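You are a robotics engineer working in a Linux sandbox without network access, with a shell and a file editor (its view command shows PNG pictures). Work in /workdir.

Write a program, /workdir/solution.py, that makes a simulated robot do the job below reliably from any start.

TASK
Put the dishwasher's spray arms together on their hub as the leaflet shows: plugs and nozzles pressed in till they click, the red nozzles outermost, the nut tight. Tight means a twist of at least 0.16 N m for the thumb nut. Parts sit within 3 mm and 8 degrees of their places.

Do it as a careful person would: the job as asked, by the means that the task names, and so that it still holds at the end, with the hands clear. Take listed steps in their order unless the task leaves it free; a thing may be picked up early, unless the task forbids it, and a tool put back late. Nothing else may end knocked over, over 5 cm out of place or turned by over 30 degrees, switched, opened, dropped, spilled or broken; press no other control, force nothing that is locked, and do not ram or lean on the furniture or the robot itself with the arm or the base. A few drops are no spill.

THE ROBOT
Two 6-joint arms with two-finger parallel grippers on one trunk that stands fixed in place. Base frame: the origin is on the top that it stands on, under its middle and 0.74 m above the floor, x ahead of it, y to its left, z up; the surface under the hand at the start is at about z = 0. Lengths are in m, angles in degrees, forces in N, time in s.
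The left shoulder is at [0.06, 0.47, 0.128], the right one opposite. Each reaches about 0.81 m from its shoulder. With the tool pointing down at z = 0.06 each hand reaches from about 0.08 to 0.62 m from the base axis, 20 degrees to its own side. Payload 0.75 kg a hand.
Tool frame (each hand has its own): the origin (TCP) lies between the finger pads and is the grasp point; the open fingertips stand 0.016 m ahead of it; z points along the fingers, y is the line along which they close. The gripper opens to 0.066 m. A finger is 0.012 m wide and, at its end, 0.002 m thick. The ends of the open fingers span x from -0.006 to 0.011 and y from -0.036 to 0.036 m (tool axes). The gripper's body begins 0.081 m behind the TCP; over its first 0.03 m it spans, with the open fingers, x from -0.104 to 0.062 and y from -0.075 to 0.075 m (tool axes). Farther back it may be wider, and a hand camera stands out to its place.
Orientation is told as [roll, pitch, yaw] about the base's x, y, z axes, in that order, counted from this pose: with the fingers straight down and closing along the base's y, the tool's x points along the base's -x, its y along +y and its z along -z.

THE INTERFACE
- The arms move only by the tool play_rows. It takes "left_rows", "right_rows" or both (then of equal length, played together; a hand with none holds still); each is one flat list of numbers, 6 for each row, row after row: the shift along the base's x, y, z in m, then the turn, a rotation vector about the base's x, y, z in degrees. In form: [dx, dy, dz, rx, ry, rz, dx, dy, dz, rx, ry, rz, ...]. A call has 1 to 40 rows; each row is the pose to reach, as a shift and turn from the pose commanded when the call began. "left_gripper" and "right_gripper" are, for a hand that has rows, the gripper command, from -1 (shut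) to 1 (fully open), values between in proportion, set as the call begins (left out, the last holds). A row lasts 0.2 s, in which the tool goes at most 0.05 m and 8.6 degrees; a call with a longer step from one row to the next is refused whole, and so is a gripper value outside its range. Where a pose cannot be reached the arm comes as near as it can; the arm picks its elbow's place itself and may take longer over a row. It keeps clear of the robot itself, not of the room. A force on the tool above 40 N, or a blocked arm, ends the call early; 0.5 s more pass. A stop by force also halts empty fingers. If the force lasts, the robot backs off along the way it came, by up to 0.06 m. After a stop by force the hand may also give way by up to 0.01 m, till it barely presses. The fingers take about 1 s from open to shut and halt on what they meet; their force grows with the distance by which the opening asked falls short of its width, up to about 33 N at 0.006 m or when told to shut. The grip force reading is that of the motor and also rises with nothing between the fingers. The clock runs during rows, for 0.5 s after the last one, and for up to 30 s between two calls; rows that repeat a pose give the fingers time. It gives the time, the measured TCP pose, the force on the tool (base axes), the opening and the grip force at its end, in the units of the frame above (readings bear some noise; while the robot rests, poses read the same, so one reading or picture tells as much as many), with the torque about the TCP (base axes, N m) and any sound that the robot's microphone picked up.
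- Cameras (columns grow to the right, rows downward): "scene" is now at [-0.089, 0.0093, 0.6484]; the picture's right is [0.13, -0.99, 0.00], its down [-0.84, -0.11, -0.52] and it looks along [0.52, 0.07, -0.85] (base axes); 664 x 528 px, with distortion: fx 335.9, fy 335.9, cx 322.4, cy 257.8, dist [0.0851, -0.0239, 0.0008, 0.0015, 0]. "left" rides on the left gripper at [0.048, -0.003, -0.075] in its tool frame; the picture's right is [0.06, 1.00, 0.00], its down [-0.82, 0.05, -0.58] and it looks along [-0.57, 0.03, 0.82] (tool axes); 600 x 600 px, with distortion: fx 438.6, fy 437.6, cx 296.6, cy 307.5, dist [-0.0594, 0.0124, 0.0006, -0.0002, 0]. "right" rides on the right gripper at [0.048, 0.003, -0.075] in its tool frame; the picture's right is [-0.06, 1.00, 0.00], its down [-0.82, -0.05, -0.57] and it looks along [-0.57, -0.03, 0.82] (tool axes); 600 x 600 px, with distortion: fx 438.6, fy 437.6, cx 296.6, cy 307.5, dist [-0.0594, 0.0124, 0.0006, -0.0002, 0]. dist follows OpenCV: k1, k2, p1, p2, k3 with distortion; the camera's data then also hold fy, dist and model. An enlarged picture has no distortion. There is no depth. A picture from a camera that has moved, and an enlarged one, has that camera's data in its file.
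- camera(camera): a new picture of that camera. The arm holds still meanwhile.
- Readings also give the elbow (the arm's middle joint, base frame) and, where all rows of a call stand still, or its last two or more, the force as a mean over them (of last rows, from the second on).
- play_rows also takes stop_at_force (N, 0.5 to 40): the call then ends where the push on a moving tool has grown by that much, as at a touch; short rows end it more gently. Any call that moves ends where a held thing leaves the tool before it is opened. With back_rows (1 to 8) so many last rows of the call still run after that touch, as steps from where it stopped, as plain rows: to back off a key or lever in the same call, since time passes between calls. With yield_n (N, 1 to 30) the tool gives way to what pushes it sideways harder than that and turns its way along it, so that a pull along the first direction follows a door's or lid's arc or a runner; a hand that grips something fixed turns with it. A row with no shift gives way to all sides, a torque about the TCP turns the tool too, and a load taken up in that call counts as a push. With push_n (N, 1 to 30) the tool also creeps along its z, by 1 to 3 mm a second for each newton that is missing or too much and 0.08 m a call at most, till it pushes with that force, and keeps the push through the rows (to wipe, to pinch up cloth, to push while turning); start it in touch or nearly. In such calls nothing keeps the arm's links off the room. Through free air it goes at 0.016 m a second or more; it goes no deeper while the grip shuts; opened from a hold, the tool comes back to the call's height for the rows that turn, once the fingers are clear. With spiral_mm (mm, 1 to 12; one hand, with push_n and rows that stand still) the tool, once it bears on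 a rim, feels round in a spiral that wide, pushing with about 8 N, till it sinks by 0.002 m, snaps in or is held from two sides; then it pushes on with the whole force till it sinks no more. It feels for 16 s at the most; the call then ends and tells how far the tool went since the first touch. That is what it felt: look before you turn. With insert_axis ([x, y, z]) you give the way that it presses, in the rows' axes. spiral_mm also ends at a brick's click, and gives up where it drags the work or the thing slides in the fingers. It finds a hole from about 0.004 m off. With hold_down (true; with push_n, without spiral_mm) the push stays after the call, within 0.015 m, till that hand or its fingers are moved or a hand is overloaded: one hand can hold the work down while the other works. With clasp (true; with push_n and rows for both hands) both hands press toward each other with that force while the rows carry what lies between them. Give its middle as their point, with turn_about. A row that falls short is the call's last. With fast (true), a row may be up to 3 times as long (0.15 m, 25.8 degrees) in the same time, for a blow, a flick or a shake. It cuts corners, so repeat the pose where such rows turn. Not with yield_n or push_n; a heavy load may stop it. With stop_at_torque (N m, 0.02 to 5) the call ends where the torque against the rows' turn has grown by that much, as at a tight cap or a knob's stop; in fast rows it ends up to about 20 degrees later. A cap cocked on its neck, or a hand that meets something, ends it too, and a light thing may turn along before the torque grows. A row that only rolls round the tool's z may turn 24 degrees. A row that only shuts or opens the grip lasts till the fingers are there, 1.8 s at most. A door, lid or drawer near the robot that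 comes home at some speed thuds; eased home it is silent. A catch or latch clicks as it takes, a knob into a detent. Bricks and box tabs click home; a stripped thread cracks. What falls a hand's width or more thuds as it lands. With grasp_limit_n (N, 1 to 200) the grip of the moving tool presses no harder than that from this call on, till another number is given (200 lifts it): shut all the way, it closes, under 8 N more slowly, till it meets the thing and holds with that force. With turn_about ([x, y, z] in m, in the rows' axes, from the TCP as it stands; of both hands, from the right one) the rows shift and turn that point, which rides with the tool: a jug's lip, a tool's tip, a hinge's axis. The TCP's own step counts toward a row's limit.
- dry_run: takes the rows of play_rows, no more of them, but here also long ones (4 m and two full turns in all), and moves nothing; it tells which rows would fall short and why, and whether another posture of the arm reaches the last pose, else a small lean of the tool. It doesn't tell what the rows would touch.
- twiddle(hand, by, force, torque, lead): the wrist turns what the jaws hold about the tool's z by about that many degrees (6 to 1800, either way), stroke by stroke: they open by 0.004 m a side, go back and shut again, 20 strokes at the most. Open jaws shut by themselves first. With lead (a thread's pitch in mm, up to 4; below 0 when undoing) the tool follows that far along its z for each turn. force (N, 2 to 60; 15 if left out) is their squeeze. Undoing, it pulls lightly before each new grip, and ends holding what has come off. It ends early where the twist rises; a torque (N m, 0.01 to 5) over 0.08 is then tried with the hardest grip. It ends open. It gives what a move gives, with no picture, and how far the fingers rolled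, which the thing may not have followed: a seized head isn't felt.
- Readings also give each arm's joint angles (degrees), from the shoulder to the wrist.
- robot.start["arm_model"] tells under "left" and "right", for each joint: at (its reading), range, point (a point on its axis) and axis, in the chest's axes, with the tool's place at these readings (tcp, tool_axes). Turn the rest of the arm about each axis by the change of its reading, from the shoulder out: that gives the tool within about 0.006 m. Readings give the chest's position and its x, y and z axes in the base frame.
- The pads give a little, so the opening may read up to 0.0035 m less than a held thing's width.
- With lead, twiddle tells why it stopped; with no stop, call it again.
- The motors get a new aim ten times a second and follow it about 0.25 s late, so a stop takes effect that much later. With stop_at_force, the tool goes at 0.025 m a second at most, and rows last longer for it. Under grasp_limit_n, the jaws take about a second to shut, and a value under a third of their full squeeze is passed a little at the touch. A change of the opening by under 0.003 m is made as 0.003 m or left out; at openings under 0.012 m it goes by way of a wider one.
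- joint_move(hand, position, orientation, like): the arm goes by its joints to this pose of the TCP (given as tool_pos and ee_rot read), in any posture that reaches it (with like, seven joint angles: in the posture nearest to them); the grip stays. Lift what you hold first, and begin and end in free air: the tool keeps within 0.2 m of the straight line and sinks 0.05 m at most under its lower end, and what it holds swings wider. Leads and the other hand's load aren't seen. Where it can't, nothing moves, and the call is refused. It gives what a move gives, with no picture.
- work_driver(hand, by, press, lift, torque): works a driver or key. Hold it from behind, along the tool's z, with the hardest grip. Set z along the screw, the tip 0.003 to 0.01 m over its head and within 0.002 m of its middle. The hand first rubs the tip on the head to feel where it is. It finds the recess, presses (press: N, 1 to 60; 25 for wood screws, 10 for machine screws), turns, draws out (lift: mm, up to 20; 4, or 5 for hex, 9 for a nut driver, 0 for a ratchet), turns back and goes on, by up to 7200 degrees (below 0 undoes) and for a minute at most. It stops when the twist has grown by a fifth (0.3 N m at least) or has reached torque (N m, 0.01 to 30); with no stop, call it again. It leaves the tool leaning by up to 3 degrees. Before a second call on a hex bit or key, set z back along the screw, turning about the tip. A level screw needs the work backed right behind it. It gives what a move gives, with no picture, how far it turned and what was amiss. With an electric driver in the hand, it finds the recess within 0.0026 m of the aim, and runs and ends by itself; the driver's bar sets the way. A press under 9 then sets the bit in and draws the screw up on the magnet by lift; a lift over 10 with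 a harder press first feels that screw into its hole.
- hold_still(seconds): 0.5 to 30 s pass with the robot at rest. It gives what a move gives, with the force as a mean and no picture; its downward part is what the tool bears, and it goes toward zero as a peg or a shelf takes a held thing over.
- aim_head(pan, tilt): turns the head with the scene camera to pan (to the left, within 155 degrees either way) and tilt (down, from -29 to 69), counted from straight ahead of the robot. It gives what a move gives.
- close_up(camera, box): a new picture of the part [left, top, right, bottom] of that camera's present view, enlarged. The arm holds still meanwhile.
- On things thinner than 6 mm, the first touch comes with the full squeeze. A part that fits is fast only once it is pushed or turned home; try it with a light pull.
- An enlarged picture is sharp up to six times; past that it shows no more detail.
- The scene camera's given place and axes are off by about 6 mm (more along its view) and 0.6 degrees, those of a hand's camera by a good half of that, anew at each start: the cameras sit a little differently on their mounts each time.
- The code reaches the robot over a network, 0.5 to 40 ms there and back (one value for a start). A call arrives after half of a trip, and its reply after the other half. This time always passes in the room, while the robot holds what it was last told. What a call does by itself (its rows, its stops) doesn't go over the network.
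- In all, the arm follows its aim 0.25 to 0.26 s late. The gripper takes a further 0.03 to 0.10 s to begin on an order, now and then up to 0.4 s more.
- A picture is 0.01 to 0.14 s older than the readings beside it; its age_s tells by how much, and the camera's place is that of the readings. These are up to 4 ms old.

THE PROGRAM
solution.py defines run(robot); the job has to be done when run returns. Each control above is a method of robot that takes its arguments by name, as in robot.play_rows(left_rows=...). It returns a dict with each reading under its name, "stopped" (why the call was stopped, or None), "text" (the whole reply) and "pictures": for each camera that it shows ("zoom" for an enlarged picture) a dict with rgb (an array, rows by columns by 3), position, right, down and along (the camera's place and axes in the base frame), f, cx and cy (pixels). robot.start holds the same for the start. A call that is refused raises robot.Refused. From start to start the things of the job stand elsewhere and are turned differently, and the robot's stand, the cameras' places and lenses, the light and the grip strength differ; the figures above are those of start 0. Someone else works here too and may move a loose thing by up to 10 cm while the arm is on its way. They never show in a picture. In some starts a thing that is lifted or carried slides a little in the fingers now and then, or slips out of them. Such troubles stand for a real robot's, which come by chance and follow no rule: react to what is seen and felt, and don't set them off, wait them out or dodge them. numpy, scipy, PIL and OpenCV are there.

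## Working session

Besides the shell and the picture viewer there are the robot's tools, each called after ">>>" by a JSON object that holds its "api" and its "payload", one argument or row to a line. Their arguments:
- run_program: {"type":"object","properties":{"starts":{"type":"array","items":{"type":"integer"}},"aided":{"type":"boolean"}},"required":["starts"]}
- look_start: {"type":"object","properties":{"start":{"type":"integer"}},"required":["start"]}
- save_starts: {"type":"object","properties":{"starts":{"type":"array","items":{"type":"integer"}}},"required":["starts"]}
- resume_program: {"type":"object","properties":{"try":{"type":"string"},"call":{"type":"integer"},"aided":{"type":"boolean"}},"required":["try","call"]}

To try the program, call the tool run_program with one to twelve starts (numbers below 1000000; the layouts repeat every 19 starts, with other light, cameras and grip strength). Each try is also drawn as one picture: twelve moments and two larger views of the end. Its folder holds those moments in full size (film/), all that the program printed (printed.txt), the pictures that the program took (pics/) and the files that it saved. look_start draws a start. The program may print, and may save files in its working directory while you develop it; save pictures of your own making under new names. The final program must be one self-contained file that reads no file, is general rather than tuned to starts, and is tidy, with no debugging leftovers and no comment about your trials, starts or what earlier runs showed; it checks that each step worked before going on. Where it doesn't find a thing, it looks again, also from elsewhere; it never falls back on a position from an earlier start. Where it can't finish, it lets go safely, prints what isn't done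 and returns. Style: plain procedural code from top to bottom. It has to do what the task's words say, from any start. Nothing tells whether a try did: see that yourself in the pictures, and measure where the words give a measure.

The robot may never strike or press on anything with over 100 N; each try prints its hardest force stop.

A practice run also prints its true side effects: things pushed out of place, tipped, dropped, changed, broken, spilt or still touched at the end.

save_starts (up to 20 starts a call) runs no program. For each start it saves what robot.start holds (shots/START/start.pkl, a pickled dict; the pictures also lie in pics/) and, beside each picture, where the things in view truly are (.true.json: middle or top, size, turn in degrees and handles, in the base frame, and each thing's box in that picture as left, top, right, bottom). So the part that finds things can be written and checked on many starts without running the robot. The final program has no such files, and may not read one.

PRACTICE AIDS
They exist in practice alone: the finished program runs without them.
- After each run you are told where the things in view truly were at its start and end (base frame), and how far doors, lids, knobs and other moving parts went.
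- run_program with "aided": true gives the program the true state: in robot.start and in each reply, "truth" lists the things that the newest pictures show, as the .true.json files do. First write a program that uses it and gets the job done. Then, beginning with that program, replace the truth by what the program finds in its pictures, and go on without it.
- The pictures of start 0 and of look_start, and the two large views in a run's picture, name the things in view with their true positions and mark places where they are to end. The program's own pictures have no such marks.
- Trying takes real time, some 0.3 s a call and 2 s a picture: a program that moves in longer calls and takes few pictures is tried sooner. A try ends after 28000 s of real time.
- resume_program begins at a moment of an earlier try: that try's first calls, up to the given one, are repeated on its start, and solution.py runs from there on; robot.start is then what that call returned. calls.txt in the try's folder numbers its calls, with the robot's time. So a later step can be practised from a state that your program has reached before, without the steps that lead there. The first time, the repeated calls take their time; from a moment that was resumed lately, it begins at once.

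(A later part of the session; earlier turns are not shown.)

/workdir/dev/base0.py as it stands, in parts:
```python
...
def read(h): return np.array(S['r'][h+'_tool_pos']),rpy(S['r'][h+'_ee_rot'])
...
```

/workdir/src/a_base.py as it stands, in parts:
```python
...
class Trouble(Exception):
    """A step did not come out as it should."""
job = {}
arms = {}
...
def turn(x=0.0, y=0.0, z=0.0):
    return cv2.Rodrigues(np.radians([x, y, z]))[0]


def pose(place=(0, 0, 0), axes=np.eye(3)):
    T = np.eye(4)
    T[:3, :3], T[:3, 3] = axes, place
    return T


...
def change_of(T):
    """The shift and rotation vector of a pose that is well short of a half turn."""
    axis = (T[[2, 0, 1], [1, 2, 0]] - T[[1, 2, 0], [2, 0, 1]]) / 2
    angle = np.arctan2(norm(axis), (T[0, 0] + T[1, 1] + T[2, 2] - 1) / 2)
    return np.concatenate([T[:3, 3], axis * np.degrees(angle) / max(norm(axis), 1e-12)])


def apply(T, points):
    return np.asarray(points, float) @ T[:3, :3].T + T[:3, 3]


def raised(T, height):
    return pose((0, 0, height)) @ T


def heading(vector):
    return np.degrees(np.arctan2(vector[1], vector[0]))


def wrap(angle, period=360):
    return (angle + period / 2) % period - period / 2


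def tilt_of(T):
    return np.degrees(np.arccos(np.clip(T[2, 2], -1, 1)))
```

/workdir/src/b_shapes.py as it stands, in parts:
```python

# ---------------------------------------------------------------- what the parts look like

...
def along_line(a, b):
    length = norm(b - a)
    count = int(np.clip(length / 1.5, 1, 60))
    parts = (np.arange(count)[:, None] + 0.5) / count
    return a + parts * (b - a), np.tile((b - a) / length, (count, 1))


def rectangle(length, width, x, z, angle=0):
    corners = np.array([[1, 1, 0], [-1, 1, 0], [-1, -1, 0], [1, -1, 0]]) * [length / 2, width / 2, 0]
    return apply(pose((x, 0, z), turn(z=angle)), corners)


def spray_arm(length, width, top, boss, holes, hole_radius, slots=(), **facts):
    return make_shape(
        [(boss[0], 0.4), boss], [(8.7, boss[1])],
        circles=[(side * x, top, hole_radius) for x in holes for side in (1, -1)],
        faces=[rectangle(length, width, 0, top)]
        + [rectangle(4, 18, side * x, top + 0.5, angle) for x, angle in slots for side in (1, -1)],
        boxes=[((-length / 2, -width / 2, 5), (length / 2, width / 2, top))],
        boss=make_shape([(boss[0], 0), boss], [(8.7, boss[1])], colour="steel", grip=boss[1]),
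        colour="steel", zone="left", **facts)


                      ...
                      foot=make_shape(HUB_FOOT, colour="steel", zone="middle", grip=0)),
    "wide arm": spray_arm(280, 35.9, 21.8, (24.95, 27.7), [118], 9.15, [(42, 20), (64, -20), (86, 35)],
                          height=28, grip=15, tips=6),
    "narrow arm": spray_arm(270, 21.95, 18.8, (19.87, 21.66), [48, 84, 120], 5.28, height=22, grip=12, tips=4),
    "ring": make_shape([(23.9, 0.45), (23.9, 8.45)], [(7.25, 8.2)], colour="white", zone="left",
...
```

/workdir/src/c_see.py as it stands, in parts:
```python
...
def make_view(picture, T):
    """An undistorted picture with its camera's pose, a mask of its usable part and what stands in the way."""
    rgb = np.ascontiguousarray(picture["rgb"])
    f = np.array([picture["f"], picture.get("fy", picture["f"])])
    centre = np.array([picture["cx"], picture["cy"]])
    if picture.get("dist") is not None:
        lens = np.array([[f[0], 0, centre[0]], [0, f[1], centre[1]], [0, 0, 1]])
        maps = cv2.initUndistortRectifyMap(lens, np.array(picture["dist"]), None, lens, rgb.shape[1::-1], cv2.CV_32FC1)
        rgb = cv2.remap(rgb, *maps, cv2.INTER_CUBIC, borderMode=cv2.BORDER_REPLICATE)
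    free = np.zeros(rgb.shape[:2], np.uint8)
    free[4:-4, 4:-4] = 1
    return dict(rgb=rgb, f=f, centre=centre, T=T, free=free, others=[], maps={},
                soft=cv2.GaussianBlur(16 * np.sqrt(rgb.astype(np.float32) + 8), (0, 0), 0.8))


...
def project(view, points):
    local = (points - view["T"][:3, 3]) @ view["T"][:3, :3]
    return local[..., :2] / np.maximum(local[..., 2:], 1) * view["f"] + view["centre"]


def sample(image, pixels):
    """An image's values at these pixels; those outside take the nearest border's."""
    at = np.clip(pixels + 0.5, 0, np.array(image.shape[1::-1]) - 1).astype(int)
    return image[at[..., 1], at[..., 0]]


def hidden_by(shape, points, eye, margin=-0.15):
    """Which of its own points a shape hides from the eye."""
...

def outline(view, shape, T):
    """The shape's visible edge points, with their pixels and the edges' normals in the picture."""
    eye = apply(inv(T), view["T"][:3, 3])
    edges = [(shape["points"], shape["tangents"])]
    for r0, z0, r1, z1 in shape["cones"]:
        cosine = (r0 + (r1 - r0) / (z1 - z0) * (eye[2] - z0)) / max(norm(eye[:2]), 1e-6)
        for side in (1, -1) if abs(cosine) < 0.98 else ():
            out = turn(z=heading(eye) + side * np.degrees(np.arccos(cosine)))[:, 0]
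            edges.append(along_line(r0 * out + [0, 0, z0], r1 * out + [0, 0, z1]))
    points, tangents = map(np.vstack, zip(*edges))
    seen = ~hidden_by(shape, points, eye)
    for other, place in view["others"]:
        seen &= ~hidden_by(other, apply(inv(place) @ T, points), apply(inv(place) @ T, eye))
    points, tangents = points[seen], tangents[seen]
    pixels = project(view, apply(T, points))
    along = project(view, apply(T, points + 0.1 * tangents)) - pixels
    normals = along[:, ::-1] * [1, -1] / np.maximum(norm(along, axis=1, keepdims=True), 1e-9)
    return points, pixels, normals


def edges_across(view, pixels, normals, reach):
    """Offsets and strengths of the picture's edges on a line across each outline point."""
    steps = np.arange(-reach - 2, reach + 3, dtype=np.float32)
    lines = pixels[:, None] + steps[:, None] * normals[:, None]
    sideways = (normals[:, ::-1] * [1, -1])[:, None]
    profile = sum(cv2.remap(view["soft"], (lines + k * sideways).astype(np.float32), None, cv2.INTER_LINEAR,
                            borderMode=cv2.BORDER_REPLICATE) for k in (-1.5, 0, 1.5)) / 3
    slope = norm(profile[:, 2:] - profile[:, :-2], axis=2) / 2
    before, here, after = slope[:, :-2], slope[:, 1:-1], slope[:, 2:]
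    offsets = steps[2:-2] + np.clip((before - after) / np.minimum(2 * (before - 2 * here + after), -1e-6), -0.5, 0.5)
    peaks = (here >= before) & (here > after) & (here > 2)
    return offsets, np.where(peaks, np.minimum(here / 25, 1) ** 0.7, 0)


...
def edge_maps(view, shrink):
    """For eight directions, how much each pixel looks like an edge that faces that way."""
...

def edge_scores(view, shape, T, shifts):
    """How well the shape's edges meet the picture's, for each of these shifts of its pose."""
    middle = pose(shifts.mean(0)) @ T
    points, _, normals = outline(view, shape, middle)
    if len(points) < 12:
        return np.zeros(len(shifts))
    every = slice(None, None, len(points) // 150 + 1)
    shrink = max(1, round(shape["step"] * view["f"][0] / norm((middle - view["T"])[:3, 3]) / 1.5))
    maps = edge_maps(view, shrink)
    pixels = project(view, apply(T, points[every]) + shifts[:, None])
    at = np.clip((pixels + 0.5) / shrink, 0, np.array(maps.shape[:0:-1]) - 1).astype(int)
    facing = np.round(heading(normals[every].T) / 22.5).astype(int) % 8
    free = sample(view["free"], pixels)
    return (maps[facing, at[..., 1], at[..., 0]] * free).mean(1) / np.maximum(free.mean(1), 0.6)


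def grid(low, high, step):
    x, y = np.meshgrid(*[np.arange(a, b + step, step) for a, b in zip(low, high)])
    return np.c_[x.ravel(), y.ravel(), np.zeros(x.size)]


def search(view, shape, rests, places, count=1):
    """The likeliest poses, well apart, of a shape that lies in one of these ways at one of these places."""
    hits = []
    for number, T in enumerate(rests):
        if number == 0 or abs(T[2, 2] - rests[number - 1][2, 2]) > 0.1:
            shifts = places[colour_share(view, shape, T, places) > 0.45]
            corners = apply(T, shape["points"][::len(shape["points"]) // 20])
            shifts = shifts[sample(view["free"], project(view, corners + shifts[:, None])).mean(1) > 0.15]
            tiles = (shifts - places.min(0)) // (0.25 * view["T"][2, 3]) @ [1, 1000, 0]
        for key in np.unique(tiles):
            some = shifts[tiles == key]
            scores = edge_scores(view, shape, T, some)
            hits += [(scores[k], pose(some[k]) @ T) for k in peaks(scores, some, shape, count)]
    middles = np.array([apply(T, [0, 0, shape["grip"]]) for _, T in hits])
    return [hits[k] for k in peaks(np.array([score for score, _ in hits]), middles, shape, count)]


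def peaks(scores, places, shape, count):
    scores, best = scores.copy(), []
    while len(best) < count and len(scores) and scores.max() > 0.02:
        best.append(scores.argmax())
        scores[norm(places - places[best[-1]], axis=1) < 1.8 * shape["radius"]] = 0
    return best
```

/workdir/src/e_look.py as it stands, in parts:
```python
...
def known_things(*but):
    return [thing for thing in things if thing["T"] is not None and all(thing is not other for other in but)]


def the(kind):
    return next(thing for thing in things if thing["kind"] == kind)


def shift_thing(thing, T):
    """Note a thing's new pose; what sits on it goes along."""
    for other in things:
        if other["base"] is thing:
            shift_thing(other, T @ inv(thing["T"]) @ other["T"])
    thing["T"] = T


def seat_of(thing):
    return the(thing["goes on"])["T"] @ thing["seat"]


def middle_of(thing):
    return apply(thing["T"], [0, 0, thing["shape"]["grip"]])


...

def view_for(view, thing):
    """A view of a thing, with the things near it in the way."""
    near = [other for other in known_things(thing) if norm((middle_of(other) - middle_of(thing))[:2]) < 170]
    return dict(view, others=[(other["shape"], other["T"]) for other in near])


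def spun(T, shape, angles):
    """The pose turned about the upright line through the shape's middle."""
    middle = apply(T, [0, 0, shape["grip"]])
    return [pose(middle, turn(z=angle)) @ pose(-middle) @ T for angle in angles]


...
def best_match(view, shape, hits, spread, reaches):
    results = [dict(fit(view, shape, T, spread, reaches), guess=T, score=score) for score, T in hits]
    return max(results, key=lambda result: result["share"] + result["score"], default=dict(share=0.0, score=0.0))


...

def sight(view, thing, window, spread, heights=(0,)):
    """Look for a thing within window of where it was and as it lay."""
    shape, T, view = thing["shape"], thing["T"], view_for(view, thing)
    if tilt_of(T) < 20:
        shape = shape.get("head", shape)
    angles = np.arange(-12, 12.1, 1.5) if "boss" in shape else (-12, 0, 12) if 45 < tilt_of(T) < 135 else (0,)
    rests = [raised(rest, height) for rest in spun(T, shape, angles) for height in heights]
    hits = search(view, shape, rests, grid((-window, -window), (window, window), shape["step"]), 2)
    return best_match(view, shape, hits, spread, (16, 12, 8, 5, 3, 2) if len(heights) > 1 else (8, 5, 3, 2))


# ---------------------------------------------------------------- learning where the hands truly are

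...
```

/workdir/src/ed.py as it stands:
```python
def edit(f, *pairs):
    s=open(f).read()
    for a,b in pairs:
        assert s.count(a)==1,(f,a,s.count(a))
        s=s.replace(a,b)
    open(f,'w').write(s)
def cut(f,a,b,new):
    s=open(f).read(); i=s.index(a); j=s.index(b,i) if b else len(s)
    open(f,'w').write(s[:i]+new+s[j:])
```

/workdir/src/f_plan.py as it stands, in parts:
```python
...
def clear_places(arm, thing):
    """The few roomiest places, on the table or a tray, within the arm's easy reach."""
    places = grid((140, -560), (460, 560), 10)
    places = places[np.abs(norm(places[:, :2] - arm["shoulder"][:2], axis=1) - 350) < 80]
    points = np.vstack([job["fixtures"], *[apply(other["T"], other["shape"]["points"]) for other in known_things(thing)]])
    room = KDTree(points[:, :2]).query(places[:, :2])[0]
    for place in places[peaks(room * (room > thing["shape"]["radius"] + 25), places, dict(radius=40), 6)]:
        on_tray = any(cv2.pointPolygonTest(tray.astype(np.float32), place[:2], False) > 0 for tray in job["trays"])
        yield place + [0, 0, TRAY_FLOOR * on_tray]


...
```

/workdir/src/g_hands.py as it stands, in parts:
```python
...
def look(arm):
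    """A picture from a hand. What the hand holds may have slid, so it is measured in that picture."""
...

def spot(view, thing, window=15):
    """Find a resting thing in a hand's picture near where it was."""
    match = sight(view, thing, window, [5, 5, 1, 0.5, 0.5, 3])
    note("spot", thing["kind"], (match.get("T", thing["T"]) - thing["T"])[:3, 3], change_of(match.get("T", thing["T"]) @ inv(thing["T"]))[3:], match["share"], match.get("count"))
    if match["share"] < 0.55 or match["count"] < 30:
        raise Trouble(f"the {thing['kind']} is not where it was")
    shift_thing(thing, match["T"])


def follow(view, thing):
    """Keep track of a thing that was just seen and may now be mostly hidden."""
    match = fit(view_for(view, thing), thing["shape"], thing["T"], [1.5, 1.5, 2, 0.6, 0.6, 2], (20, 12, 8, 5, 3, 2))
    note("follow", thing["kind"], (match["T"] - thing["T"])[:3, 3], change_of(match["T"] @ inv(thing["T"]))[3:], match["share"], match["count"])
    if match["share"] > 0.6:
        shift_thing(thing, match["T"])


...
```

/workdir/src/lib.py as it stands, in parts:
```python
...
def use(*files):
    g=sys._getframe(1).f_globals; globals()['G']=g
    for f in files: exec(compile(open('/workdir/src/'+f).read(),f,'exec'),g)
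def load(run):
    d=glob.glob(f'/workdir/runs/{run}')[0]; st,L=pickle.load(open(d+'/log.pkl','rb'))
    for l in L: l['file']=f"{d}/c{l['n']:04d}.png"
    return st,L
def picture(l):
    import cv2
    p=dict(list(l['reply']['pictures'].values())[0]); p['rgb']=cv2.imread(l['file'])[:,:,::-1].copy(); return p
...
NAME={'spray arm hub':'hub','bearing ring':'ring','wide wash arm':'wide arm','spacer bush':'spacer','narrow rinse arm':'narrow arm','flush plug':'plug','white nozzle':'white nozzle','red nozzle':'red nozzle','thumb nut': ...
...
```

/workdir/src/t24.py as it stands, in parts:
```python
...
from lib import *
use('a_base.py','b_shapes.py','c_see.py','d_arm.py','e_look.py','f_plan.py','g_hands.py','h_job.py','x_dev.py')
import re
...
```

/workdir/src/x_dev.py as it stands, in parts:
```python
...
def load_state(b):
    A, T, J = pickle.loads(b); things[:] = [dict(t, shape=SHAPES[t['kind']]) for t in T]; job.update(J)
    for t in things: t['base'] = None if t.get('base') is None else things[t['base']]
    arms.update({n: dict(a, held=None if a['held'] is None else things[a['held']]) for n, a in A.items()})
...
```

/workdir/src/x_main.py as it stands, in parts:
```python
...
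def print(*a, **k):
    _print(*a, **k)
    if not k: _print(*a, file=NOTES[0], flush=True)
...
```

```bash
cd /workdir/src; python3 - <<'EOF'
from ed import *
edit('b_shapes.py',
("def spray_arm(length, width, top, boss,","def spray_arm(length, width, bottom, top, boss,"),
("faces=[rectangle(length, width, 0, top)]","faces=[rectangle(length, width, 0, z) for z in (bottom, top)]"),
("-width / 2, 5)","-width / 2, bottom)"),
("spray_arm(280, 35.9, 21.8,","spray_arm(280, 35.9, 4.5, 21.8,"),
("spray_arm(270, 21.95, 18.8,","spray_arm(270, 21.95, 3.4, 18.8,"))
edit('c_see.py',("free=free, others=[], maps={},","free=free, others=[], riders=[], heads=[], maps={},"))
cut('c_see.py','def outline(','def edges_across','''def edges_of(shape, T, eye):
    """Points and tangents of a shape's edges at this pose, with the lines where it curves away from the eye."""
    eye, edges = apply(inv(T), eye), [(shape["points"], shape["tangents"])]
    for r0, z0, r1, z1 in shape["cones"]:
        cosine = (r0 + (r1 - r0) / (z1 - z0) * (eye[2] - z0)) / max(norm(eye[:2]), 1e-6)
        for side in (1, -1) if abs(cosine) < 0.98 else ():
            out = turn(z=heading(eye) + side * np.degrees(np.arccos(cosine)))[:, 0]
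            edges.append(along_line(r0 * out + [0, 0, z0], r1 * out + [0, 0, z1]))
    points, tangents = map(np.vstack, zip(*edges))
    return apply(T, points), tangents @ T[:3, :3].T


def outline(view, shape, T):
    """The visible edge points of a shape and the heads on it, with their pixels and normals in the picture."""
    eye, own = apply(inv(T), view["T"][:3, 3]), (shape, np.eye(4))
    points, tangents = map(np.vstack, zip(*[edges_of(*part, eye) for part in (own, *view["heads"])]))
    for solid, place in own, *view["riders"], *[(other, inv(T) @ place) for other, place in view["others"]]:
        seen = ~hidden_by(solid, apply(inv(place), points), apply(inv(place), eye))
        points, tangents = points[seen], tangents[seen]
    pixels = project(view, apply(T, points))
    along = project(view, apply(T, points + 0.1 * tangents)) - pixels
    normals = along[:, ::-1] * [1, -1] / np.maximum(norm(along, axis=1, keepdims=True), 1e-9)
    return points, pixels, normals


''')
cut('e_look.py','def view_for(','def spun','''def rides_on(thing, base):
    return bool(thing["base"]) and (thing["base"] is base or rides_on(thing["base"], base))


def view_for(view, thing):
    """A view of a thing with what is in the way: the things near it and those that ride on it.
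    The heads of its finished plugs or nozzles count as its own edges."""
    near = [other for other in known_things(thing) if norm((middle_of(other) - middle_of(thing))[:2]) < 170]
    riders = [other for other in near if rides_on(other, thing)]
    return dict(view, others=[(other["shape"], other["T"]) for other in near if not rides_on(other, thing)],
                riders=[(other["shape"], inv(thing["T"]) @ other["T"]) for other in riders],
                heads=[(other["shape"]["head"], other["seat"]) for other in riders
                       if other["base"] is thing and other["done"] and "head" in other["shape"]])


def square_up():
    """Note the hub as upright and the finished parts as square on their seats. The spray arms keep their turn."""
    for thing in known_things():
        if thing["done"]:
            place = seat_of(thing)[:3, 3] if thing["base"] else thing["T"][:3, 3] * [1, 1, 0]
            shift_thing(thing, pose(place, turn(z=heading(thing["T"][:3, 0]))))


''')
EOF
cat > t25.py <<'EOF'
"""regression of spot on logged pictures: t25.py kinds runs..."""
import sys; sys.path.insert(0,'/workdir/src')
from lib import *
use('a_base.py','b_shapes.py','c_see.py','d_arm.py','e_look.py','f_plan.py','g_hands.py','h_job.py','x_dev.py')
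import re,time
last=[None]
def note(*a): last[0]=a
kinds=sys.argv[1].split(','); res=[]; t0=time.time()
for run_ in sys.argv[2:]:
    st,L=load(run_); byn={l['n']:l for l in L}; done=set()
    for m in re.finditer(r'\[(\d+)\] spot ([a-z ]+) \[.*\] ([\d.]+) (\d+|None)',open(f'/workdir/runs/{run_}/notes.txt').read()):
        n,kind=int(m.group(1)),m.group(2)
        if kind not in kinds or (n,kind) in done: continue
        done.add((n,kind)); l=byn[n]; load_state(l['state']); t=the(kind)
        if kind!='hub' and not t['base']: continue
        arm=arms[l['kw']['camera']]
        class R:
            def camera(s,camera): return {'pictures':{camera:picture(l)}}
        job['robot']=R()
        try: v=look(arm)
        except Trouble: continue
        ok=True
        try: spot(v,t)
        except Trouble: ok=False
        tr=[x for x in l['reply']['truth'] if NAME.get(x['name'])==kind]
        held=arm['held']; x=held['seat'][0,3] if held else np.nan
        if tr and ok:
            c=1000*np.array(tr[0]['centre']); e=apply(t['T'],[0,0,{'hub':73,'wide arm':14,'narrow arm':11}[kind]])-c; dy=wrap(heading(t['T'][:3,0])-tr[0]['yaw'],180)*(kind!='hub')
        else: e=np.zeros(3)*np.nan; dy=np.nan
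        sh,ct=last[0][-2:]; res.append((ok,sh,float(m.group(3))))
        if not ok or sh<0.7 or norm(e)>7 or abs(dy)>2.5 or '-v' in os.environ.get('V',''): print(run_,n,kind,arm['name'],held and held['kind'],np.round(x),'old',m.group(3),m.group(4),'new',ok,round(sh,2),ct,e.round(1),round(dy,1),flush=True)
r=np.array(res); print(len(r),'ok',r[:,0].sum(),'share',r[:,1].mean().round(3),'old ok',(r[:,2]>=.55).sum(),r[:,2].mean().round(3),'time',round(time.time()-t0))
EOF
python3 - <<'EOF'
import sys; sys.path.insert(0,'/workdir/src')
import os; os.chdir('/workdir/src')
from ed import *
cut('c_see.py','def edge_scores','def grid','''def edge_scores(view, shape, T, shifts):
    """How well the shape's edges meet the picture's, for each of these shifts of its pose."""
    middle = pose(shifts.mean(0)) @ T
    points, pixels, normals = outline(view, shape, middle)
    if len(points) < 12:
        return np.zeros(len(shifts))
    every = slice(None, None, len(points) // 200 + 1)
    distance = np.percentile(norm(apply(middle, points) - view["T"][:3, 3], axis=1), 25)
    shrink = max(1, round(shape["step"] * view["f"][0] / distance / 1.5))
    maps = edge_maps(view, shrink)
    pixels = project(view, apply(T, points[every]) + shifts[:, None])
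    at = np.clip((pixels + 0.5) / shrink, 0, np.array(maps.shape[:0:-1]) - 1).astype(int)
    facing = np.round(heading(normals[every].T) / 22.5).astype(int) % 8
    free = sample(view["free"], pixels)
    return (maps[facing, at[..., 1], at[..., 0]] * free).mean(1) / np.sqrt(free.mean(1) + 0.01)


''')
edit('c_see.py',
("def search(view, shape, rests, places, count=1):","def search(view, shape, rests, places, count=1, apart=None):"),
('''    hits = []
    for number''','''    hits, apart = [], apart or 1.8 * shape["radius"]
    for number'''),
("peaks(scores, some, shape, count)]","peaks(scores, some, apart, count)]"),
("middles, shape, count)]","middles, apart, count)]"),
("def peaks(scores, places, shape, count):","def peaks(scores, places, apart, count):"),
('< 1.8 * shape["radius"]] = 0','< apart] = 0'),
(".mean(1) > 0.15]",".mean(1) > 0.08]"))
edit('f_plan.py',("places, dict(radius=40), 6)","places, 72, 6)"))
cut('e_look.py','def sight(','# ------','''def sight(view, thing, window, spread, heights=(0,)):
    """Look for a thing within window of where it was and as it lay."""
    shape, T, view = thing["shape"], thing["T"], view_for(view, thing)
    if tilt_of(T) < 20:
        shape = shape.get("head", shape)
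    angles = np.arange(-9, 9.1, 1.5) if "boss" in shape else (-12, 0, 12) if 45 < tilt_of(T) < 135 else (0,)
    rests = [raised(rest, height) for rest in spun(T, shape, angles) for height in heights]
    hits = search(view, shape, rests, grid((-window, -window), (window, window), shape["step"]), 4, 6)
    return best_match(view, shape, hits, spread, (16, 12, 8, 5, 3, 2))


''')
cut('g_hands.py','def spot(','def follow','''def spot(view, thing, window=15):
    """Find a resting thing in a hand's picture near where it was. A spray arm on the hub may have rocked."""
    square_up()
    rocks = bool(thing["base"])
    match = sight(view, thing, window, [5, 5, 1.5, 1, 1.5, 3] if rocks else [5, 5, 1, 0.5, 0.5, 3])
    note("spot", thing["kind"], (match.get("T", thing["T"]) - thing["T"])[:3, 3], change_of(match.get("T", thing["T"]) @ inv(thing["T"]))[3:], match["share"], match.get("count"))
    if match["share"] < 0.55 or match["count"] < 30:
        raise Trouble(f"the {thing['kind']} is not where it was")
    if rocks:
        shift_thing(thing["base"], pose((match["T"] - thing["T"])[:3, 3] * [1, 1, 0]) @ thing["base"]["T"])
    shift_thing(thing, match["T"])


''')
EOF
(python3 t25.py "wide arm,narrow arm" 026_start{0,1,3,4} > /tmp/r1.txt 2>&1 &  python3 t25.py "wide arm,narrow arm" 026_start{6,7,9,11} > /tmp/r2.txt 2>&1; wait); cat /tmp/r1.txt /tmp/r2.txt
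```

```text
026_start0 152 wide arm right plug 118.0 old 0.18 26 new True 0.91 129 [-11.7   1.3  -1.3] 1.9
026_start0 159 wide arm right plug 118.0 old 0.3 42 new True 0.95 126 [-11.3   1.9  -1.8] 1.8
026_start0 182 wide arm right plug 118.0 old 0.19 28 new True 0.93 120 [-11.5   1.4  -1.7] 1.9
026_start0 189 wide arm right plug 118.0 old 0.91 145 new True 0.94 163 [-11.4   1.8  -1.9] 1.8
026_start0 206 wide arm right None nan old 0.99 146 new True 0.96 165 [-11.5   1.3  -1.4] 1.2
026_start0 216 wide arm right plug -118.0 old 0.89 125 new True 0.89 125 [-10.3   3.6  -1.1] 1.4
026_start0 237 wide arm right None nan old 0.95 212 new True 0.93 254 [-10.1   4.1  -0.8] 1.4
026_start0 418 narrow arm right nut 0.0 old 0.82 188 new True 0.89 232 [-10.9   3.4  -0.9] 1.8
026_start0 433 narrow arm right None nan old 0.92 172 new True 0.94 209 [-11.2   3.5  -0.3] 1.8
026_start0 573 narrow arm right None nan old 0.93 185 new True 0.85 194 [-11.1   3.2  -0.8] 1.8
026_start0 584 narrow arm right white nozzle 48.0 old 0.83 118 new True 0.86 147 [-10.8   3.   -1.7] 1.5
026_start0 600 narrow arm right None nan old 0.88 132 new True 0.9 164 [-10.7   2.8  -1.3] 1.5
026_start0 611 narrow arm right white nozzle -48.0 old 0.83 135 new True 0.81 154 [-10.5   4.2   0.1] 1.6
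026_start0 630 narrow arm right None nan old 0.84 134 new True 0.88 166 [-11.2   2.8  -0.2] 1.1
026_start0 640 narrow arm right white nozzle 84.0 old 0.84 106 new True 0.84 194 [-11.7   1.5   1.1] 1.5
026_start0 657 narrow arm right None nan old 0.84 96 new True 0.9 197 [-11.7   2.2  -1.3] 1.5
026_start0 668 narrow arm right white nozzle -84.0 old 0.87 123 new True 0.86 209 [-10.7   4.1  -0.5] 1.5
026_start0 686 narrow arm right None nan old 0.84 92 new True 0.85 182 [-10.2   3.5  -0.9] 1.7
026_start0 697 narrow arm right red nozzle 120.0 old 0.33 19 new True 0.88 143 [-11.    2.2  -1.7] 1.5
026_start0 704 narrow arm right red nozzle 120.0 old 0.52 43 new True 0.85 169 [-11.2   2.5  -1.7] 1.5
026_start0 728 narrow arm right red nozzle 120.0 old 0.49 42 new True 0.87 175 [-11.    2.4  -1.9] 1.5
026_start0 735 narrow arm right red nozzle 120.0 old 0.52 45 new True 0.88 174 [-11.    2.2  -1.7] 1.5
026_start0 758 narrow arm right red nozzle 120.0 old 0.37 25 new True 0.89 141 [-11.    2.1  -1.8] 1.5
026_start0 765 narrow arm right red nozzle 120.0 old 0.37 24 new True 0.87 139 [-11.2   2.1  -1.8] 1.5
026_start0 788 narrow arm right red nozzle 120.0 old 0.55 47 new True 0.85 169 [-11.1   2.1  -1.8] 1.6
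026_start0 798 narrow arm right red nozzle 120.0 old 0.33 29 new True 0.88 161 [-11.6   2.2  -2. ] 1.5
026_start0 805 narrow arm right red nozzle 120.0 old 0.23 19 new True 0.86 169 [-11.8   2.5  -1.6] 1.5
026_start1 143 wide arm right plug 118.0 old 0.91 157 new True 0.94 184 [-4.5 -9.  -0.9] 0.7
026_start1 161 wide arm right None nan old 0.97 143 new True 0.95 165 [-4.7 -9.  -0.6] 0.8
026_start1 171 wide arm right plug -118.0 old 0.8 141 new True 0.9 179 [-4.4 -9.2 -0.7] 0.7
026_start1 197 wide arm right None nan old 0.97 144 new True 0.98 167 [-5.2 -9.3 -0.4] 0.6
026_start1 336 narrow arm right nut 0.0 old 0.82 191 new True 0.86 232 [-4.9 -9.3 -0.9] 0.3
026_start1 346 narrow arm right nut -1.0 old 0.85 216 new True 0.86 250 [-5.  -9.3 -0.9] 0.3
026_start1 361 narrow arm right None nan old 0.89 167 new True 0.9 202 [-4.7 -9.4 -0.6] 0.3
026_start1 459 narrow arm right None nan old 0.93 187 new True 0.92 211 [-5.1 -8.9 -0.3] 0.1
026_start1 470 narrow arm right white nozzle 48.0 old 0.87 138 new True 0.87 166 [-4.9 -9.  -1. ] 0.1
026_start1 489 narrow arm right None nan old 0.9 154 new True 0.9 180 [-4.4 -9.3 -0.4] 0.1
026_start1 501 narrow arm right white nozzle -48.0 old 0.86 148 new True 0.85 172 [-4.8 -9.2 -0.6] 0.2
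026_start1 522 narrow arm right None nan old 0.94 152 new True 0.91 184 [-5.8 -8.8  0.2] -0.1
026_start1 533 narrow arm right white nozzle 84.0 old 0.89 132 new True 0.93 233 [-5.3 -8.9 -1.5] -0.2
026_start1 550 narrow arm right None nan old 0.94 122 new True 0.93 218 [-4.8 -9.  -1.2] -0.3
026_start1 563 narrow arm right white nozzle -84.0 old 0.88 119 new True 0.88 213 [-4.7 -9.1 -1.1] -0.1
026_start1 580 narrow arm right None nan old 0.79 92 new True 0.88 198 [-4.8 -9.3 -1.2] 0.5
026_start1 591 narrow arm right red nozzle 120.0 old 0.51 47 new True 0.91 191 [-5.7 -9.5 -0.2] 0.5
026_start1 598 narrow arm right red nozzle 120.0 old 0.59 46 new True 0.93 199 [-5.5 -9.4 -0.4] 0.4
026_start1 616 narrow arm right red nozzle 120.0 old 0.6 48 new True 0.93 206 [-5.2 -9.4 -0.3] 1.0
026_start1 628 narrow arm right red nozzle 120.0 old 0.57 51 new True 0.94 211 [-5.7 -9.2 -0.4] 0.3
026_start1 646 narrow arm right None nan old 0.34 39 new True 0.88 167 [-5.  -8.8 -0.2] 0.5
026_start1 662 narrow arm right red nozzle 120.0 old 0.84 78 new True 0.88 225 [-5.  -8.6 -0.8] 0.6
026_start1 676 narrow arm right None nan old 0.98 45 new True 0.93 198 [-4.8 -8.9 -0.2] 0.8
026_start1 688 narrow arm right None nan old 0.96 45 new True 0.91 212 [-4.7 -9.2 -0.2] 0.1
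026_start3 192 wide arm right plug 118.0 old 0.86 127 new True 0.88 145 [ 8.7 -4.4 -2. ] 0.1
026_start3 215 wide arm right None nan old 0.96 140 new True 0.95 157 [ 9.2 -4.4 -0.7] -0.5
026_start3 225 wide arm right plug -118.0 old 0.88 181 new True 0.89 205 [ 8.9 -5.1 -1.4] -0.6
026_start3 246 wide arm right None nan old 0.99 121 new True 0.97 143 [ 8.6 -4.5 -1.5] -0.8
026_start3 434 narrow arm right nut -0.0 old 0.85 191 new True 0.89 227 [ 7.9 -4.5 -1.3] -0.2
026_start3 444 narrow arm right nut -0.0 old 0.87 206 new True 0.87 239 [ 7.9 -4.4 -1.5] -0.3
026_start3 459 narrow arm right nut 0.0 old 0.84 198 new True 0.88 241 [ 8.  -4.4 -1.6] -0.3
026_start3 472 narrow arm right nut -1.0 old 0.87 206 new True 0.87 238 [ 7.9 -4.3 -1.3] -0.3
026_start3 488 narrow arm right nut 0.0 old 0.86 207 new True 0.89 245 [ 8.  -4.3 -1.5] -0.4
026_start3 499 narrow arm right None nan old 0.89 165 new True 0.88 196 [ 8.2 -4.5 -0.7] -0.3
026_start3 669 narrow arm right None nan old 0.9 183 new True 0.93 213 [ 8.8 -3.7 -0.8] -0.1
026_start3 679 narrow arm right white nozzle 48.0 old 0.84 136 new True 0.9 166 [ 9.  -3.8 -0.3] -0.2
026_start3 696 narrow arm right None nan old 0.9 149 new True 0.89 173 [ 9.5 -3.5 -1.6] -1.0
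026_start3 707 narrow arm right white nozzle -48.0 old 0.82 132 new True 0.83 153 [ 8.8 -3.8 -0.8] -0.9
026_start3 723 narrow arm right None nan old 0.93 141 new True 0.91 171 [ 7.7 -3.8 -0.7] -1.0
026_start3 733 narrow arm right white nozzle 84.0 old 0.8 109 new True 0.94 226 [ 8.7 -3.9 -0.9] -0.8
026_start3 753 narrow arm right None nan old 0.9 118 new True 0.94 218 [ 9.3 -3.7 -1.1] -0.6
026_start3 764 narrow arm right white nozzle -84.0 old 0.83 93 new True 0.88 188 [ 8.9 -3.8 -1.5] -0.6
026_start3 785 narrow arm right None nan old 0.88 97 new True 0.89 190 [ 8.4 -4.4 -1.5] -0.4
026_start3 796 narrow arm right red nozzle 120.0 old 0.41 43 new True 0.88 168 [ 8.6 -3.9 -0.8] -0.2
026_start3 803 narrow arm right red nozzle 120.0 old 0.25 26 new True 0.87 166 [ 8.7 -3.8 -0.9] -0.2
026_start3 826 narrow arm right red nozzle 120.0 old 0.44 46 new True 0.9 172 [ 8.6 -4.  -0.9] -0.2
026_start3 833 narrow arm right red nozzle 120.0 old 0.41 42 new True 0.89 169 [ 8.6 -4.1 -0.9] -0.2
026_start3 857 narrow arm right red nozzle 120.0 old 0.42 43 new True 0.9 171 [ 8.5 -3.9 -0.8] -0.2
026_start3 864 narrow arm right red nozzle 120.0 old 0.4 41 new True 0.9 173 [ 8.7 -3.8 -1.1] -0.2
026_start3 887 narrow arm right red nozzle 120.0 old 0.47 48 new True 0.9 172 [ 8.7 -4.  -0.9] -0.2
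026_start3 894 narrow arm right red nozzle 120.0 old 0.4 41 new True 0.88 169 [ 8.5 -3.8 -0.8] -0.3
107 ok 107.0 share 0.886 old ok 83 0.76 time 30
026_start6 136 wide arm right plug 118.0 old 0.96 172 new True 0.94 189 [15.  -3.2 -0.4] 0.3
026_start6 155 wide arm right None nan old 0.95 143 new True 0.94 163 [14.6 -2.4  0.1] 0.5
026_start6 165 wide arm right plug -118.0 old 0.89 147 new True 0.91 170 [16.5 -1.6 -0.2] 0.1
026_start6 184 wide arm right None nan old 0.97 140 new True 0.95 164 [15.6 -1.4  0. ] -0.3
026_start6 259 narrow arm right nut 0.0 old 0.86 204 new True 0.88 244 [15.4 -1.7 -0.6] 0.5
026_start6 269 narrow arm right nut -0.0 old 0.86 221 new True 0.87 255 [15.5 -1.9 -0.5] 0.5
026_start6 279 narrow arm right nut -0.0 old 0.86 224 new True 0.87 258 [15.3 -1.7 -0.5] 0.5
026_start6 289 narrow arm right nut -0.0 old 0.84 212 new True 0.86 249 [15.5 -1.8 -0.5] 0.5
026_start6 303 narrow arm right nut -0.0 old 0.85 218 new True 0.86 251 [15.5 -1.7 -0.4] 0.5
026_start6 313 narrow arm right nut -0.0 old 0.83 214 new True 0.86 251 [15.6 -1.7 -0.6] 0.4
026_start6 325 narrow arm right None nan old 0.91 172 new True 0.92 206 [15.5 -2.  -0.3] 0.4
026_start6 423 narrow arm right None nan old 0.88 178 new True 0.89 203 [15.3 -2.1  0.5] 0.5
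026_start6 434 narrow arm right white nozzle 48.0 old 0.82 143 new True 0.82 142 [15.4 -1.8 -2.1] 0.4
026_start6 451 narrow arm right None nan old 0.94 160 new True 0.94 192 [15.7 -2.  -0.5] 0.4
026_start6 492 narrow arm right white nozzle -48.0 old 0.86 157 new True 0.87 182 [15.9 -1.7  0.1] 0.6
026_start6 512 narrow arm right None nan old 0.91 148 new True 0.9 177 [15.8 -2.6  0.5] 0.2
026_start6 522 narrow arm right white nozzle 84.0 old 0.91 136 new True 0.68 175 [15.8 -3.4 -0.1] 0.3
026_start6 539 narrow arm right None nan old 0.93 127 new True 0.83 197 [16.  -2.9  0.1] -0.2
026_start6 550 narrow arm right white nozzle -84.0 old 0.77 113 new True 0.81 207 [16.2 -2.1  2.5] -0.4
026_start6 569 narrow arm right None nan old 0.86 104 new True 0.87 201 [15.8 -1.6 -0.3] 0.0
026_start6 581 narrow arm right red nozzle 120.0 old 0.94 64 new True 0.9 215 [15.1 -2.5 -0.4] -0.1
026_start6 595 narrow arm right red nozzle 120.0 old 0.87 59 new True 0.87 216 [15.  -2.   0.2] -0.0
026_start6 615 narrow arm right None nan old 0.53 52 new True 0.87 212 [15.2 -3.3  0.3] 0.5
026_start6 623 narrow arm right None nan old 0.78 67 new True 0.88 223 [15.4 -3.1  0.1] 0.4
026_start6 649 narrow arm right red nozzle -120.0 old 0.96 80 new True 0.87 236 [16.2 -1.9 -0.6] 0.8
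026_start6 663 narrow arm right red nozzle -120.0 old 0.88 70 new True 0.87 231 [15.7 -1.5 -0.4] 0.1
026_start6 673 narrow arm right red nozzle -120.0 old 0.94 79 new True 0.87 241 [15.9 -1.2 -0.5] 0.5
026_start6 684 narrow arm right red nozzle -120.0 old 0.96 78 new True 0.86 227 [15.9 -1.7  0. ] 0.0
026_start6 695 narrow arm right None nan old 0.89 40 new True 0.86 158 [16.1 -1.6 -0.7] 0.7
026_start6 708 narrow arm right None nan old 0.74 40 new True 0.9 172 [16.2 -1.6 -0.6] 0.2
026_start6 716 narrow arm right None nan old 0.84 43 new True 0.92 153 [16.2 -1.7 -0.6] 0.1
026_start7 230 wide arm right plug 118.0 old 0.93 166 new True 0.93 187 [ 7.6 12.4  0. ] -1.6
026_start7 247 wide arm right None nan old 0.99 143 new True 0.97 166 [ 7.9 11.5  0.7] -1.4
026_start7 259 wide arm right plug -118.0 old 0.9 159 new True 0.93 187 [ 6.2 10.4 -0.4] -1.5
026_start7 279 wide arm right None nan old 0.99 149 new True 0.98 173 [ 7.1 11.9  0. ] -1.2
026_start7 436 narrow arm right nut 0.0 old 0.84 187 new True 0.88 230 [ 6.9 11.4 -0.2] -1.1
026_start7 449 narrow arm right None nan old 0.91 174 new True 0.92 210 [ 7.1 11.1  0.6] -1.1
026_start7 542 narrow arm right None nan old 0.91 181 new True 0.92 183 [ 7.  11.9  0.5] -1.1
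026_start7 552 narrow arm right white nozzle 48.0 old 0.88 152 new True 0.91 187 [ 7.6 11.8 -0.7] -1.3
026_start7 568 narrow arm right None nan old 0.92 157 new True 0.94 189 [ 7.3 11.6  0.2] -2.0
026_start7 579 narrow arm right white nozzle -48.0 old 0.8 132 new True 0.82 163 [ 6.3 11.7  0.3] -1.9
026_start7 597 narrow arm right None nan old 0.91 151 new True 0.9 200 [ 6.3 11.2  1. ] -1.3
026_start7 609 narrow arm right white nozzle 84.0 old 0.85 147 new True 0.91 228 [ 7.2 10.3 -0.3] -1.5
026_start7 623 narrow arm right white nozzle 84.0 old 0.87 148 new True 0.92 227 [ 7.4 10.4 -0.6] -2.2
026_start7 647 narrow arm right None nan old 0.91 116 new True 0.9 212 [ 7.7 11.6  0.4] -1.3
026_start7 657 narrow arm right white nozzle -84.0 old 0.81 133 new True 0.89 235 [ 6.1 10.8  0.3] -1.3
026_start7 676 narrow arm right None nan old 0.91 131 new True 0.92 222 [ 6.5 11.  -0.1] -2.0
026_start7 686 narrow arm right red nozzle 120.0 old 0.89 66 new True 0.77 191 [ 7.7 11.6 -0.7] -1.8
026_start7 703 narrow arm right None nan old 0.98 49 new True 0.87 202 [ 9.1 12.2 -0.6] -2.0
026_start9 222 wide arm right plug 118.0 old 0.91 145 new True 0.92 165 [10.6  1.5 -0.3] -0.3
026_start9 241 wide arm right None nan old 0.97 139 new True 0.95 160 [11.2  1.   0.1] -0.0
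026_start9 254 wide arm right plug -118.0 old 0.8 138 new True 0.9 175 [12.4  1.5  0.4] -0.2
026_start9 274 wide arm right None nan old 0.95 142 new True 0.95 165 [11.8  2.   0.3] -0.7
026_start9 343 narrow arm right nut -0.0 old 0.85 212 new True 0.87 245 [12.2  1.3 -0.3] -0.3
026_start9 355 narrow arm right None nan old 0.89 164 new True 0.87 193 [12.1  1.   0.5] -0.3
026_start9 480 narrow arm right None nan old 0.91 180 new True 0.86 170 [12.3  1.3 -0.2] -0.6
026_start9 491 narrow arm right white nozzle 48.0 old 0.93 151 new True 0.94 178 [12.4  1.2 -0.5] -0.5
026_start9 507 narrow arm right None nan old 0.93 153 new True 0.94 182 [11.   1.5 -0.2] -0.1
026_start9 517 narrow arm right white nozzle -48.0 old 0.87 135 new True 0.84 153 [11.6  1.6  0.7] -0.0
026_start9 535 narrow arm right None nan old 0.9 140 new True 0.91 178 [11.8  1.5  0.6] -0.7
026_start9 545 narrow arm right white nozzle 84.0 old 0.9 139 new True 0.85 197 [13.5  1.9  0.2] -0.8
026_start9 555 narrow arm right white nozzle 84.0 old 0.83 124 new True 0.87 220 [12.1  1.1 -0.4] -0.6
026_start9 577 narrow arm right None nan old 0.82 103 new True 0.83 189 [12.   1.1 -0.4] -1.0
026_start9 587 narrow arm right white nozzle -84.0 old 0.85 123 new True 0.89 221 [12.2  1.7  0.4] -0.8
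026_start9 596 narrow arm right white nozzle -84.0 old 0.79 106 new True 0.9 222 [11.8  1.3  0.4] -0.9
026_start9 613 narrow arm right None nan old 0.86 113 new True 0.9 213 [12.   1.7  0. ] -0.7
026_start9 623 narrow arm right red nozzle 120.0 old 0.35 29 new True 0.89 193 [11.3  0.9 -1.3] -0.7
026_start9 630 narrow arm right red nozzle 120.0 old 0.56 48 new True 0.88 178 [11.6  0.7  0. ] -0.6
026_start9 653 narrow arm right None nan old 0.73 37 new True 0.84 198 [12.   0.8  0.5] -0.6
026_start9 665 narrow arm right None nan old 0.66 42 new True 0.88 203 [12.   0.7  0.3] -0.2
026_start9 681 narrow arm right red nozzle 120.0 old 0.8 81 new True 0.85 230 [11.3  0.8 -0. ] -0.1
026_start9 692 narrow arm right red nozzle 120.0 old 0.69 75 new True 0.82 194 [11.1  1.1 -0.1] -0.3
026_start9 701 narrow arm right red nozzle 120.0 old 0.63 69 new True 0.79 232 [10.5  0.6  1.6] -0.0
026_start9 715 narrow arm right red nozzle 120.0 old 0.68 75 new True 0.84 243 [11.   0.1  1.3] 0.0
026_start9 736 narrow arm right red nozzle 120.0 old 0.52 55 new True 0.85 232 [11.3  0.5  1. ] -0.3
026_start9 743 narrow arm right red nozzle 120.0 old 0.79 61 new True 0.88 231 [11.1  0.6  0.8] -0.4
026_start9 752 narrow arm right red nozzle 120.0 old 0.72 63 new True 0.86 234 [11.4  0.8  0.6] -0.1
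026_start9 761 narrow arm right red nozzle 120.0 old 0.69 61 new True 0.88 238 [11.4  0.3  0.4] -0.4
026_start9 770 narrow arm right red nozzle 120.0 old 0.7 63 new True 0.87 232 [11.6  0.2  0.4] 0.1
026_start9 781 narrow arm right red nozzle 120.0 old 0.71 67 new True 0.86 236 [11.8  0.5  0.1] -0.7
026_start9 791 narrow arm right red nozzle 120.0 old 0.74 64 new True 0.92 248 [11.8  0.   0.7] 0.0
026_start9 802 narrow arm right red nozzle 120.0 old 0.7 64 new True 0.87 239 [11.5  0.2  0.1] 0.0
026_start9 835 narrow arm right red nozzle 120.0 old 0.68 39 new True 0.84 118 [11.5  0.4 -0.7] -0.7
026_start9 846 narrow arm right red nozzle 120.0 old 0.53 48 new True 0.83 166 [11.6  0.2  0.8] 0.2
026_start9 853 narrow arm right red nozzle 120.0 old 0.67 36 new True 0.8 91 [11.4  0.6 -0.8] -0.2
026_start9 955 narrow arm right red nozzle 120.0 old 0.7 48 new True 0.88 167 [12.2  0.1  0.6] -0.7
026_start9 966 narrow arm right red nozzle 120.0 old 0.33 30 new True 0.88 188 [12.5  1.   0.5] -0.3
026_start9 973 narrow arm right red nozzle 120.0 old 0.7 40 new True 0.81 98 [12.   0.8 -1.4] -0.5
026_start9 984 narrow arm right red nozzle 120.0 old 0.34 31 new True 0.83 162 [11.6  0.5  0.4] -0.5
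026_start11 218 wide arm right plug 118.0 old 0.92 150 new True 0.93 170 [-3.9  8.1 -0.8] 1.2
026_start11 234 wide arm right None nan old 0.98 142 new True 0.96 162 [-3.5  7.7 -1. ] 0.8
026_start11 244 wide arm right plug -118.0 old 0.84 143 new True 0.91 176 [-3.4  7.5 -1.3] 0.7
026_start11 263 wide arm right None nan old 0.98 142 new True 0.97 165 [-3.3  7.8 -0.9] 0.1
026_start11 432 narrow arm right nut 0.0 old 0.87 204 new True 0.9 243 [-4.   8.5 -1.4] 1.0
026_start11 442 narrow arm right nut -0.0 old 0.85 216 new True 0.86 250 [-4.   8.4 -1.3] 0.9
026_start11 454 narrow arm right nut -0.0 old 0.85 212 new True 0.87 251 [-4.   8.2 -1.4] 1.0
026_start11 464 narrow arm right nut -0.0 old 0.84 212 new True 0.85 247 [-4.   8.4 -1.3] 1.0
026_start11 475 narrow arm right nut -0.0 old 0.85 214 new True 0.85 246 [-4.   8.6 -1.3] 1.0
026_start11 488 narrow arm right nut 1.0 old 0.89 214 new True 0.87 240 [-3.9  8.5 -1.3] 0.9
026_start11 498 narrow arm right nut 1.0 old 0.87 208 new True 0.88 239 [-3.7  8.2  0. ] 1.1
026_start11 514 narrow arm right nut 1.0 old 0.9 206 new True 0.9 220 [-3.6  8.1  0.3] 0.9
026_start11 526 narrow arm right None nan old 0.89 166 new True 0.88 197 [-3.6  7.8 -1.1] 0.9
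026_start11 623 narrow arm right None nan old 0.91 181 new True 0.9 206 [-3.5  7.7 -1.2] 1.1
026_start11 633 narrow arm right white nozzle 48.0 old 0.87 142 new True 0.9 174 [-3.6  7.5  0. ] 0.9
026_start11 654 narrow arm right None nan old 0.93 151 new True 0.91 177 [-3.5  8.  -1.2] 0.3
026_start11 664 narrow arm right white nozzle -48.0 old 0.79 130 new True 0.78 149 [-4.   7.9 -0.7] 0.5
026_start11 686 narrow arm right None nan old 0.83 135 new True 0.94 179 [-3.8  8.3 -0.8] 0.5
026_start11 696 narrow arm right white nozzle 84.0 old 0.87 124 new True 0.92 231 [-3.4  8.5 -1.9] 0.6
026_start11 714 narrow arm right None nan old 0.93 125 new True 0.91 214 [-3.4  8.3 -1.7] 1.0
026_start11 725 narrow arm right white nozzle -84.0 old 0.79 111 new True 0.8 198 [-3.2  7.4 -0.3] 1.2
026_start11 747 narrow arm right None nan old 0.88 99 new True 0.86 188 [-3.4  7.9 -0.3] 0.7
026_start11 758 narrow arm right red nozzle 120.0 old 0.37 30 new True 0.89 192 [-3.8  8.3  0.1] 0.9
026_start11 765 narrow arm right red nozzle 120.0 old 0.47 42 new True 0.91 178 [-3.7  8.6 -0.1] 0.9
026_start11 789 narrow arm right red nozzle 120.0 old 0.43 45 new True 0.93 176 [-3.7  8.5 -0.7] 0.9
026_start11 796 narrow arm right red nozzle 120.0 old 0.46 40 new True 0.94 179 [-3.9  8.4 -0.3] 0.9
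026_start11 821 narrow arm right red nozzle 120.0 old 0.2 21 new True 0.91 176 [-3.6  8.3 -0.3] 0.9
026_start11 828 narrow arm right red nozzle 120.0 old 0.57 40 new True 0.91 182 [-3.6  8.3 -0.1] 0.9
026_start11 840 narrow arm right red nozzle 120.0 old 0.6 45 new True 0.9 187 [-4.1  7.9 -0.5] 0.9
026_start11 854 narrow arm right red nozzle 120.0 old 0.8 53 new True 0.93 204 [-4.1  7.8 -0.3] 1.4
026_start11 866 narrow arm right red nozzle 120.0 old 0.87 58 new True 0.88 203 [-3.9  8.  -0.1] 0.4
026_start11 876 narrow arm right red nozzle 120.0 old 0.81 57 new True 0.91 202 [-4.   7.4 -0.5] 0.7
026_start11 896 narrow arm right None nan old 0.88 45 new True 0.89 199 [-3.5  7.9 -0.5] 0.8
122 ok 122.0 share 0.884 old ok 111 0.808 time 35
```

```bash
cd /workdir/src; python3 - <<'EOF'
from ed import *
cut('t25.py',"        if tr and ok:","r=np.array(res)",'''        if tr and ok:
            c=1000*np.array(tr[0]['centre']); e=apply(t['T'],[0,0,{'hub':145,'wide arm':14,'narrow arm':11}[kind]])-c-[0,0,72*(kind=='hub')]
        else: e=np.zeros(3)*np.nan
        sh,ct=last[0][-2:]; res.append((ok,sh,float(m.group(3)))); rows.append((n,kind,arm['name'],held and held['kind'],m.group(3),ok,round(float(sh),2),ct,round(tilt_of(t['T']),1),e))
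    for r in rows:
        e=r[-1]-np.nanmedian([x[-1] for x in rows if x[2]==r[2]],axis=0)
        if not r[5] or r[6]<0.75 or norm(e)>2.5: print(run_,*r[:-1],e.round(1),flush=True)
''')
edit('t25.py',("done=set()","done=set(); rows=[]"))
EOF
(python3 t25.py "hub" 026_start{0,1,2,3,4,5} > /tmp/r1.txt 2>&1 &  python3 t25.py "hub" 026_start{6,7,8,9,10,11} > /tmp/r2.txt 2>&1; wait); cat /tmp/r1.txt /tmp/r2.txt | cut -c4-
```

```text
_start0 103 hub left wide arm 0.86 True 0.88 206 0.6 [-1.5  2.3 -0.6]
_start0 407 hub left None 0.7 True 0.74 154 0.2 [0.1 1.6 2. ]
_start3 421 hub left None 0.72 True 0.72 169 0.2 [ 0.8 -0.5 -1.8]
_start3 434 hub right nut 0.76 True 0.69 95 0.6 [-1.2  0.2  0. ]
ok 87.0 share 0.858 old ok 87 0.819 time 11
_start6 96 hub left wide arm 0.84 True 0.85 203 0.1 [ 1.4 -2.9  1.3]
_start6 223 hub left narrow arm 0.78 True 0.82 116 0.1 [ 1.1 -2.8  1.6]
_start6 269 hub right nut 0.72 True 0.74 143 0.5 [ 0.6  1.7 -0.9]
_start7 29 hub left None 0.96 True 0.96 321 0.4 [-1.9  4.5 -1.6]
_start7 98 hub left wide arm 0.83 True 0.84 162 0.4 [ 2.3 -3.5  2.2]
_start7 142 hub left wide arm 0.75 True 0.8 197 0.5 [ 2.8 -4.3  2.2]
_start7 197 hub left wide arm 0.8 True 0.81 192 2.2 [-0.1  0.  -5.5]
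_start7 327 hub left narrow arm 0.75 True 0.78 119 1.8 [ 0.2 -2.1 -4.8]
_start7 337 hub left narrow arm 0.34 True 0.81 95 0.4 [ 1.3 -3.2  2.8]
_start7 400 hub left narrow arm 0.69 True 0.77 104 0.3 [ 1.8 -2.9  2. ]
_start7 410 hub left narrow arm 0.78 False 0.46 53 0.0 [nan nan nan]
_start8 29 hub right None 0.83 True 0.84 317 0.1 [-4.2  0.6  0.2]
_start8 38 hub right None 0.91 True 0.91 343 0.1 [ 4.2 -0.6 -0.2]
_start9 332 hub left None 0.83 True 0.83 190 0.3 [ 0.8 -1.7 -1.7]
_start10 239 hub left narrow arm 0.77 True 0.82 117 0.1 [-2.7  3.8  0.7]
_start10 250 hub left narrow arm 0.82 True 0.81 113 0.3 [-2.   4.1 -0.2]
_start10 260 hub left narrow arm 0.77 True 0.77 113 0.5 [ 0.3 -0.1  2.6]
_start10 273 hub left None 0.73 True 0.75 174 0.4 [ 0.4 -2.7 -1.5]
_start10 284 hub right nut 0.86 True 0.61 113 0.7 [0.3 1.5 0.5]
_start11 139 hub left wide arm 0.74 True 0.74 159 0.3 [ 0.8 -0.3  1.1]
_start11 204 hub left None 0.69 True 0.69 233 0.4 [ 0.1  0.3 -0.3]
_start11 293 hub left None 0.67 True 0.69 205 0.4 [ 0.1  0.3 -0.8]
_start11 392 hub left None 0.46 True 0.67 160 0.5 [ 0.2 -0.3 -1.2]
_start11 421 hub left None 0.69 True 0.7 167 0.4 [ 0.1 -0.4 -1.2]
ok 89.0 share 0.84 old ok 88 0.805 time 11
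```

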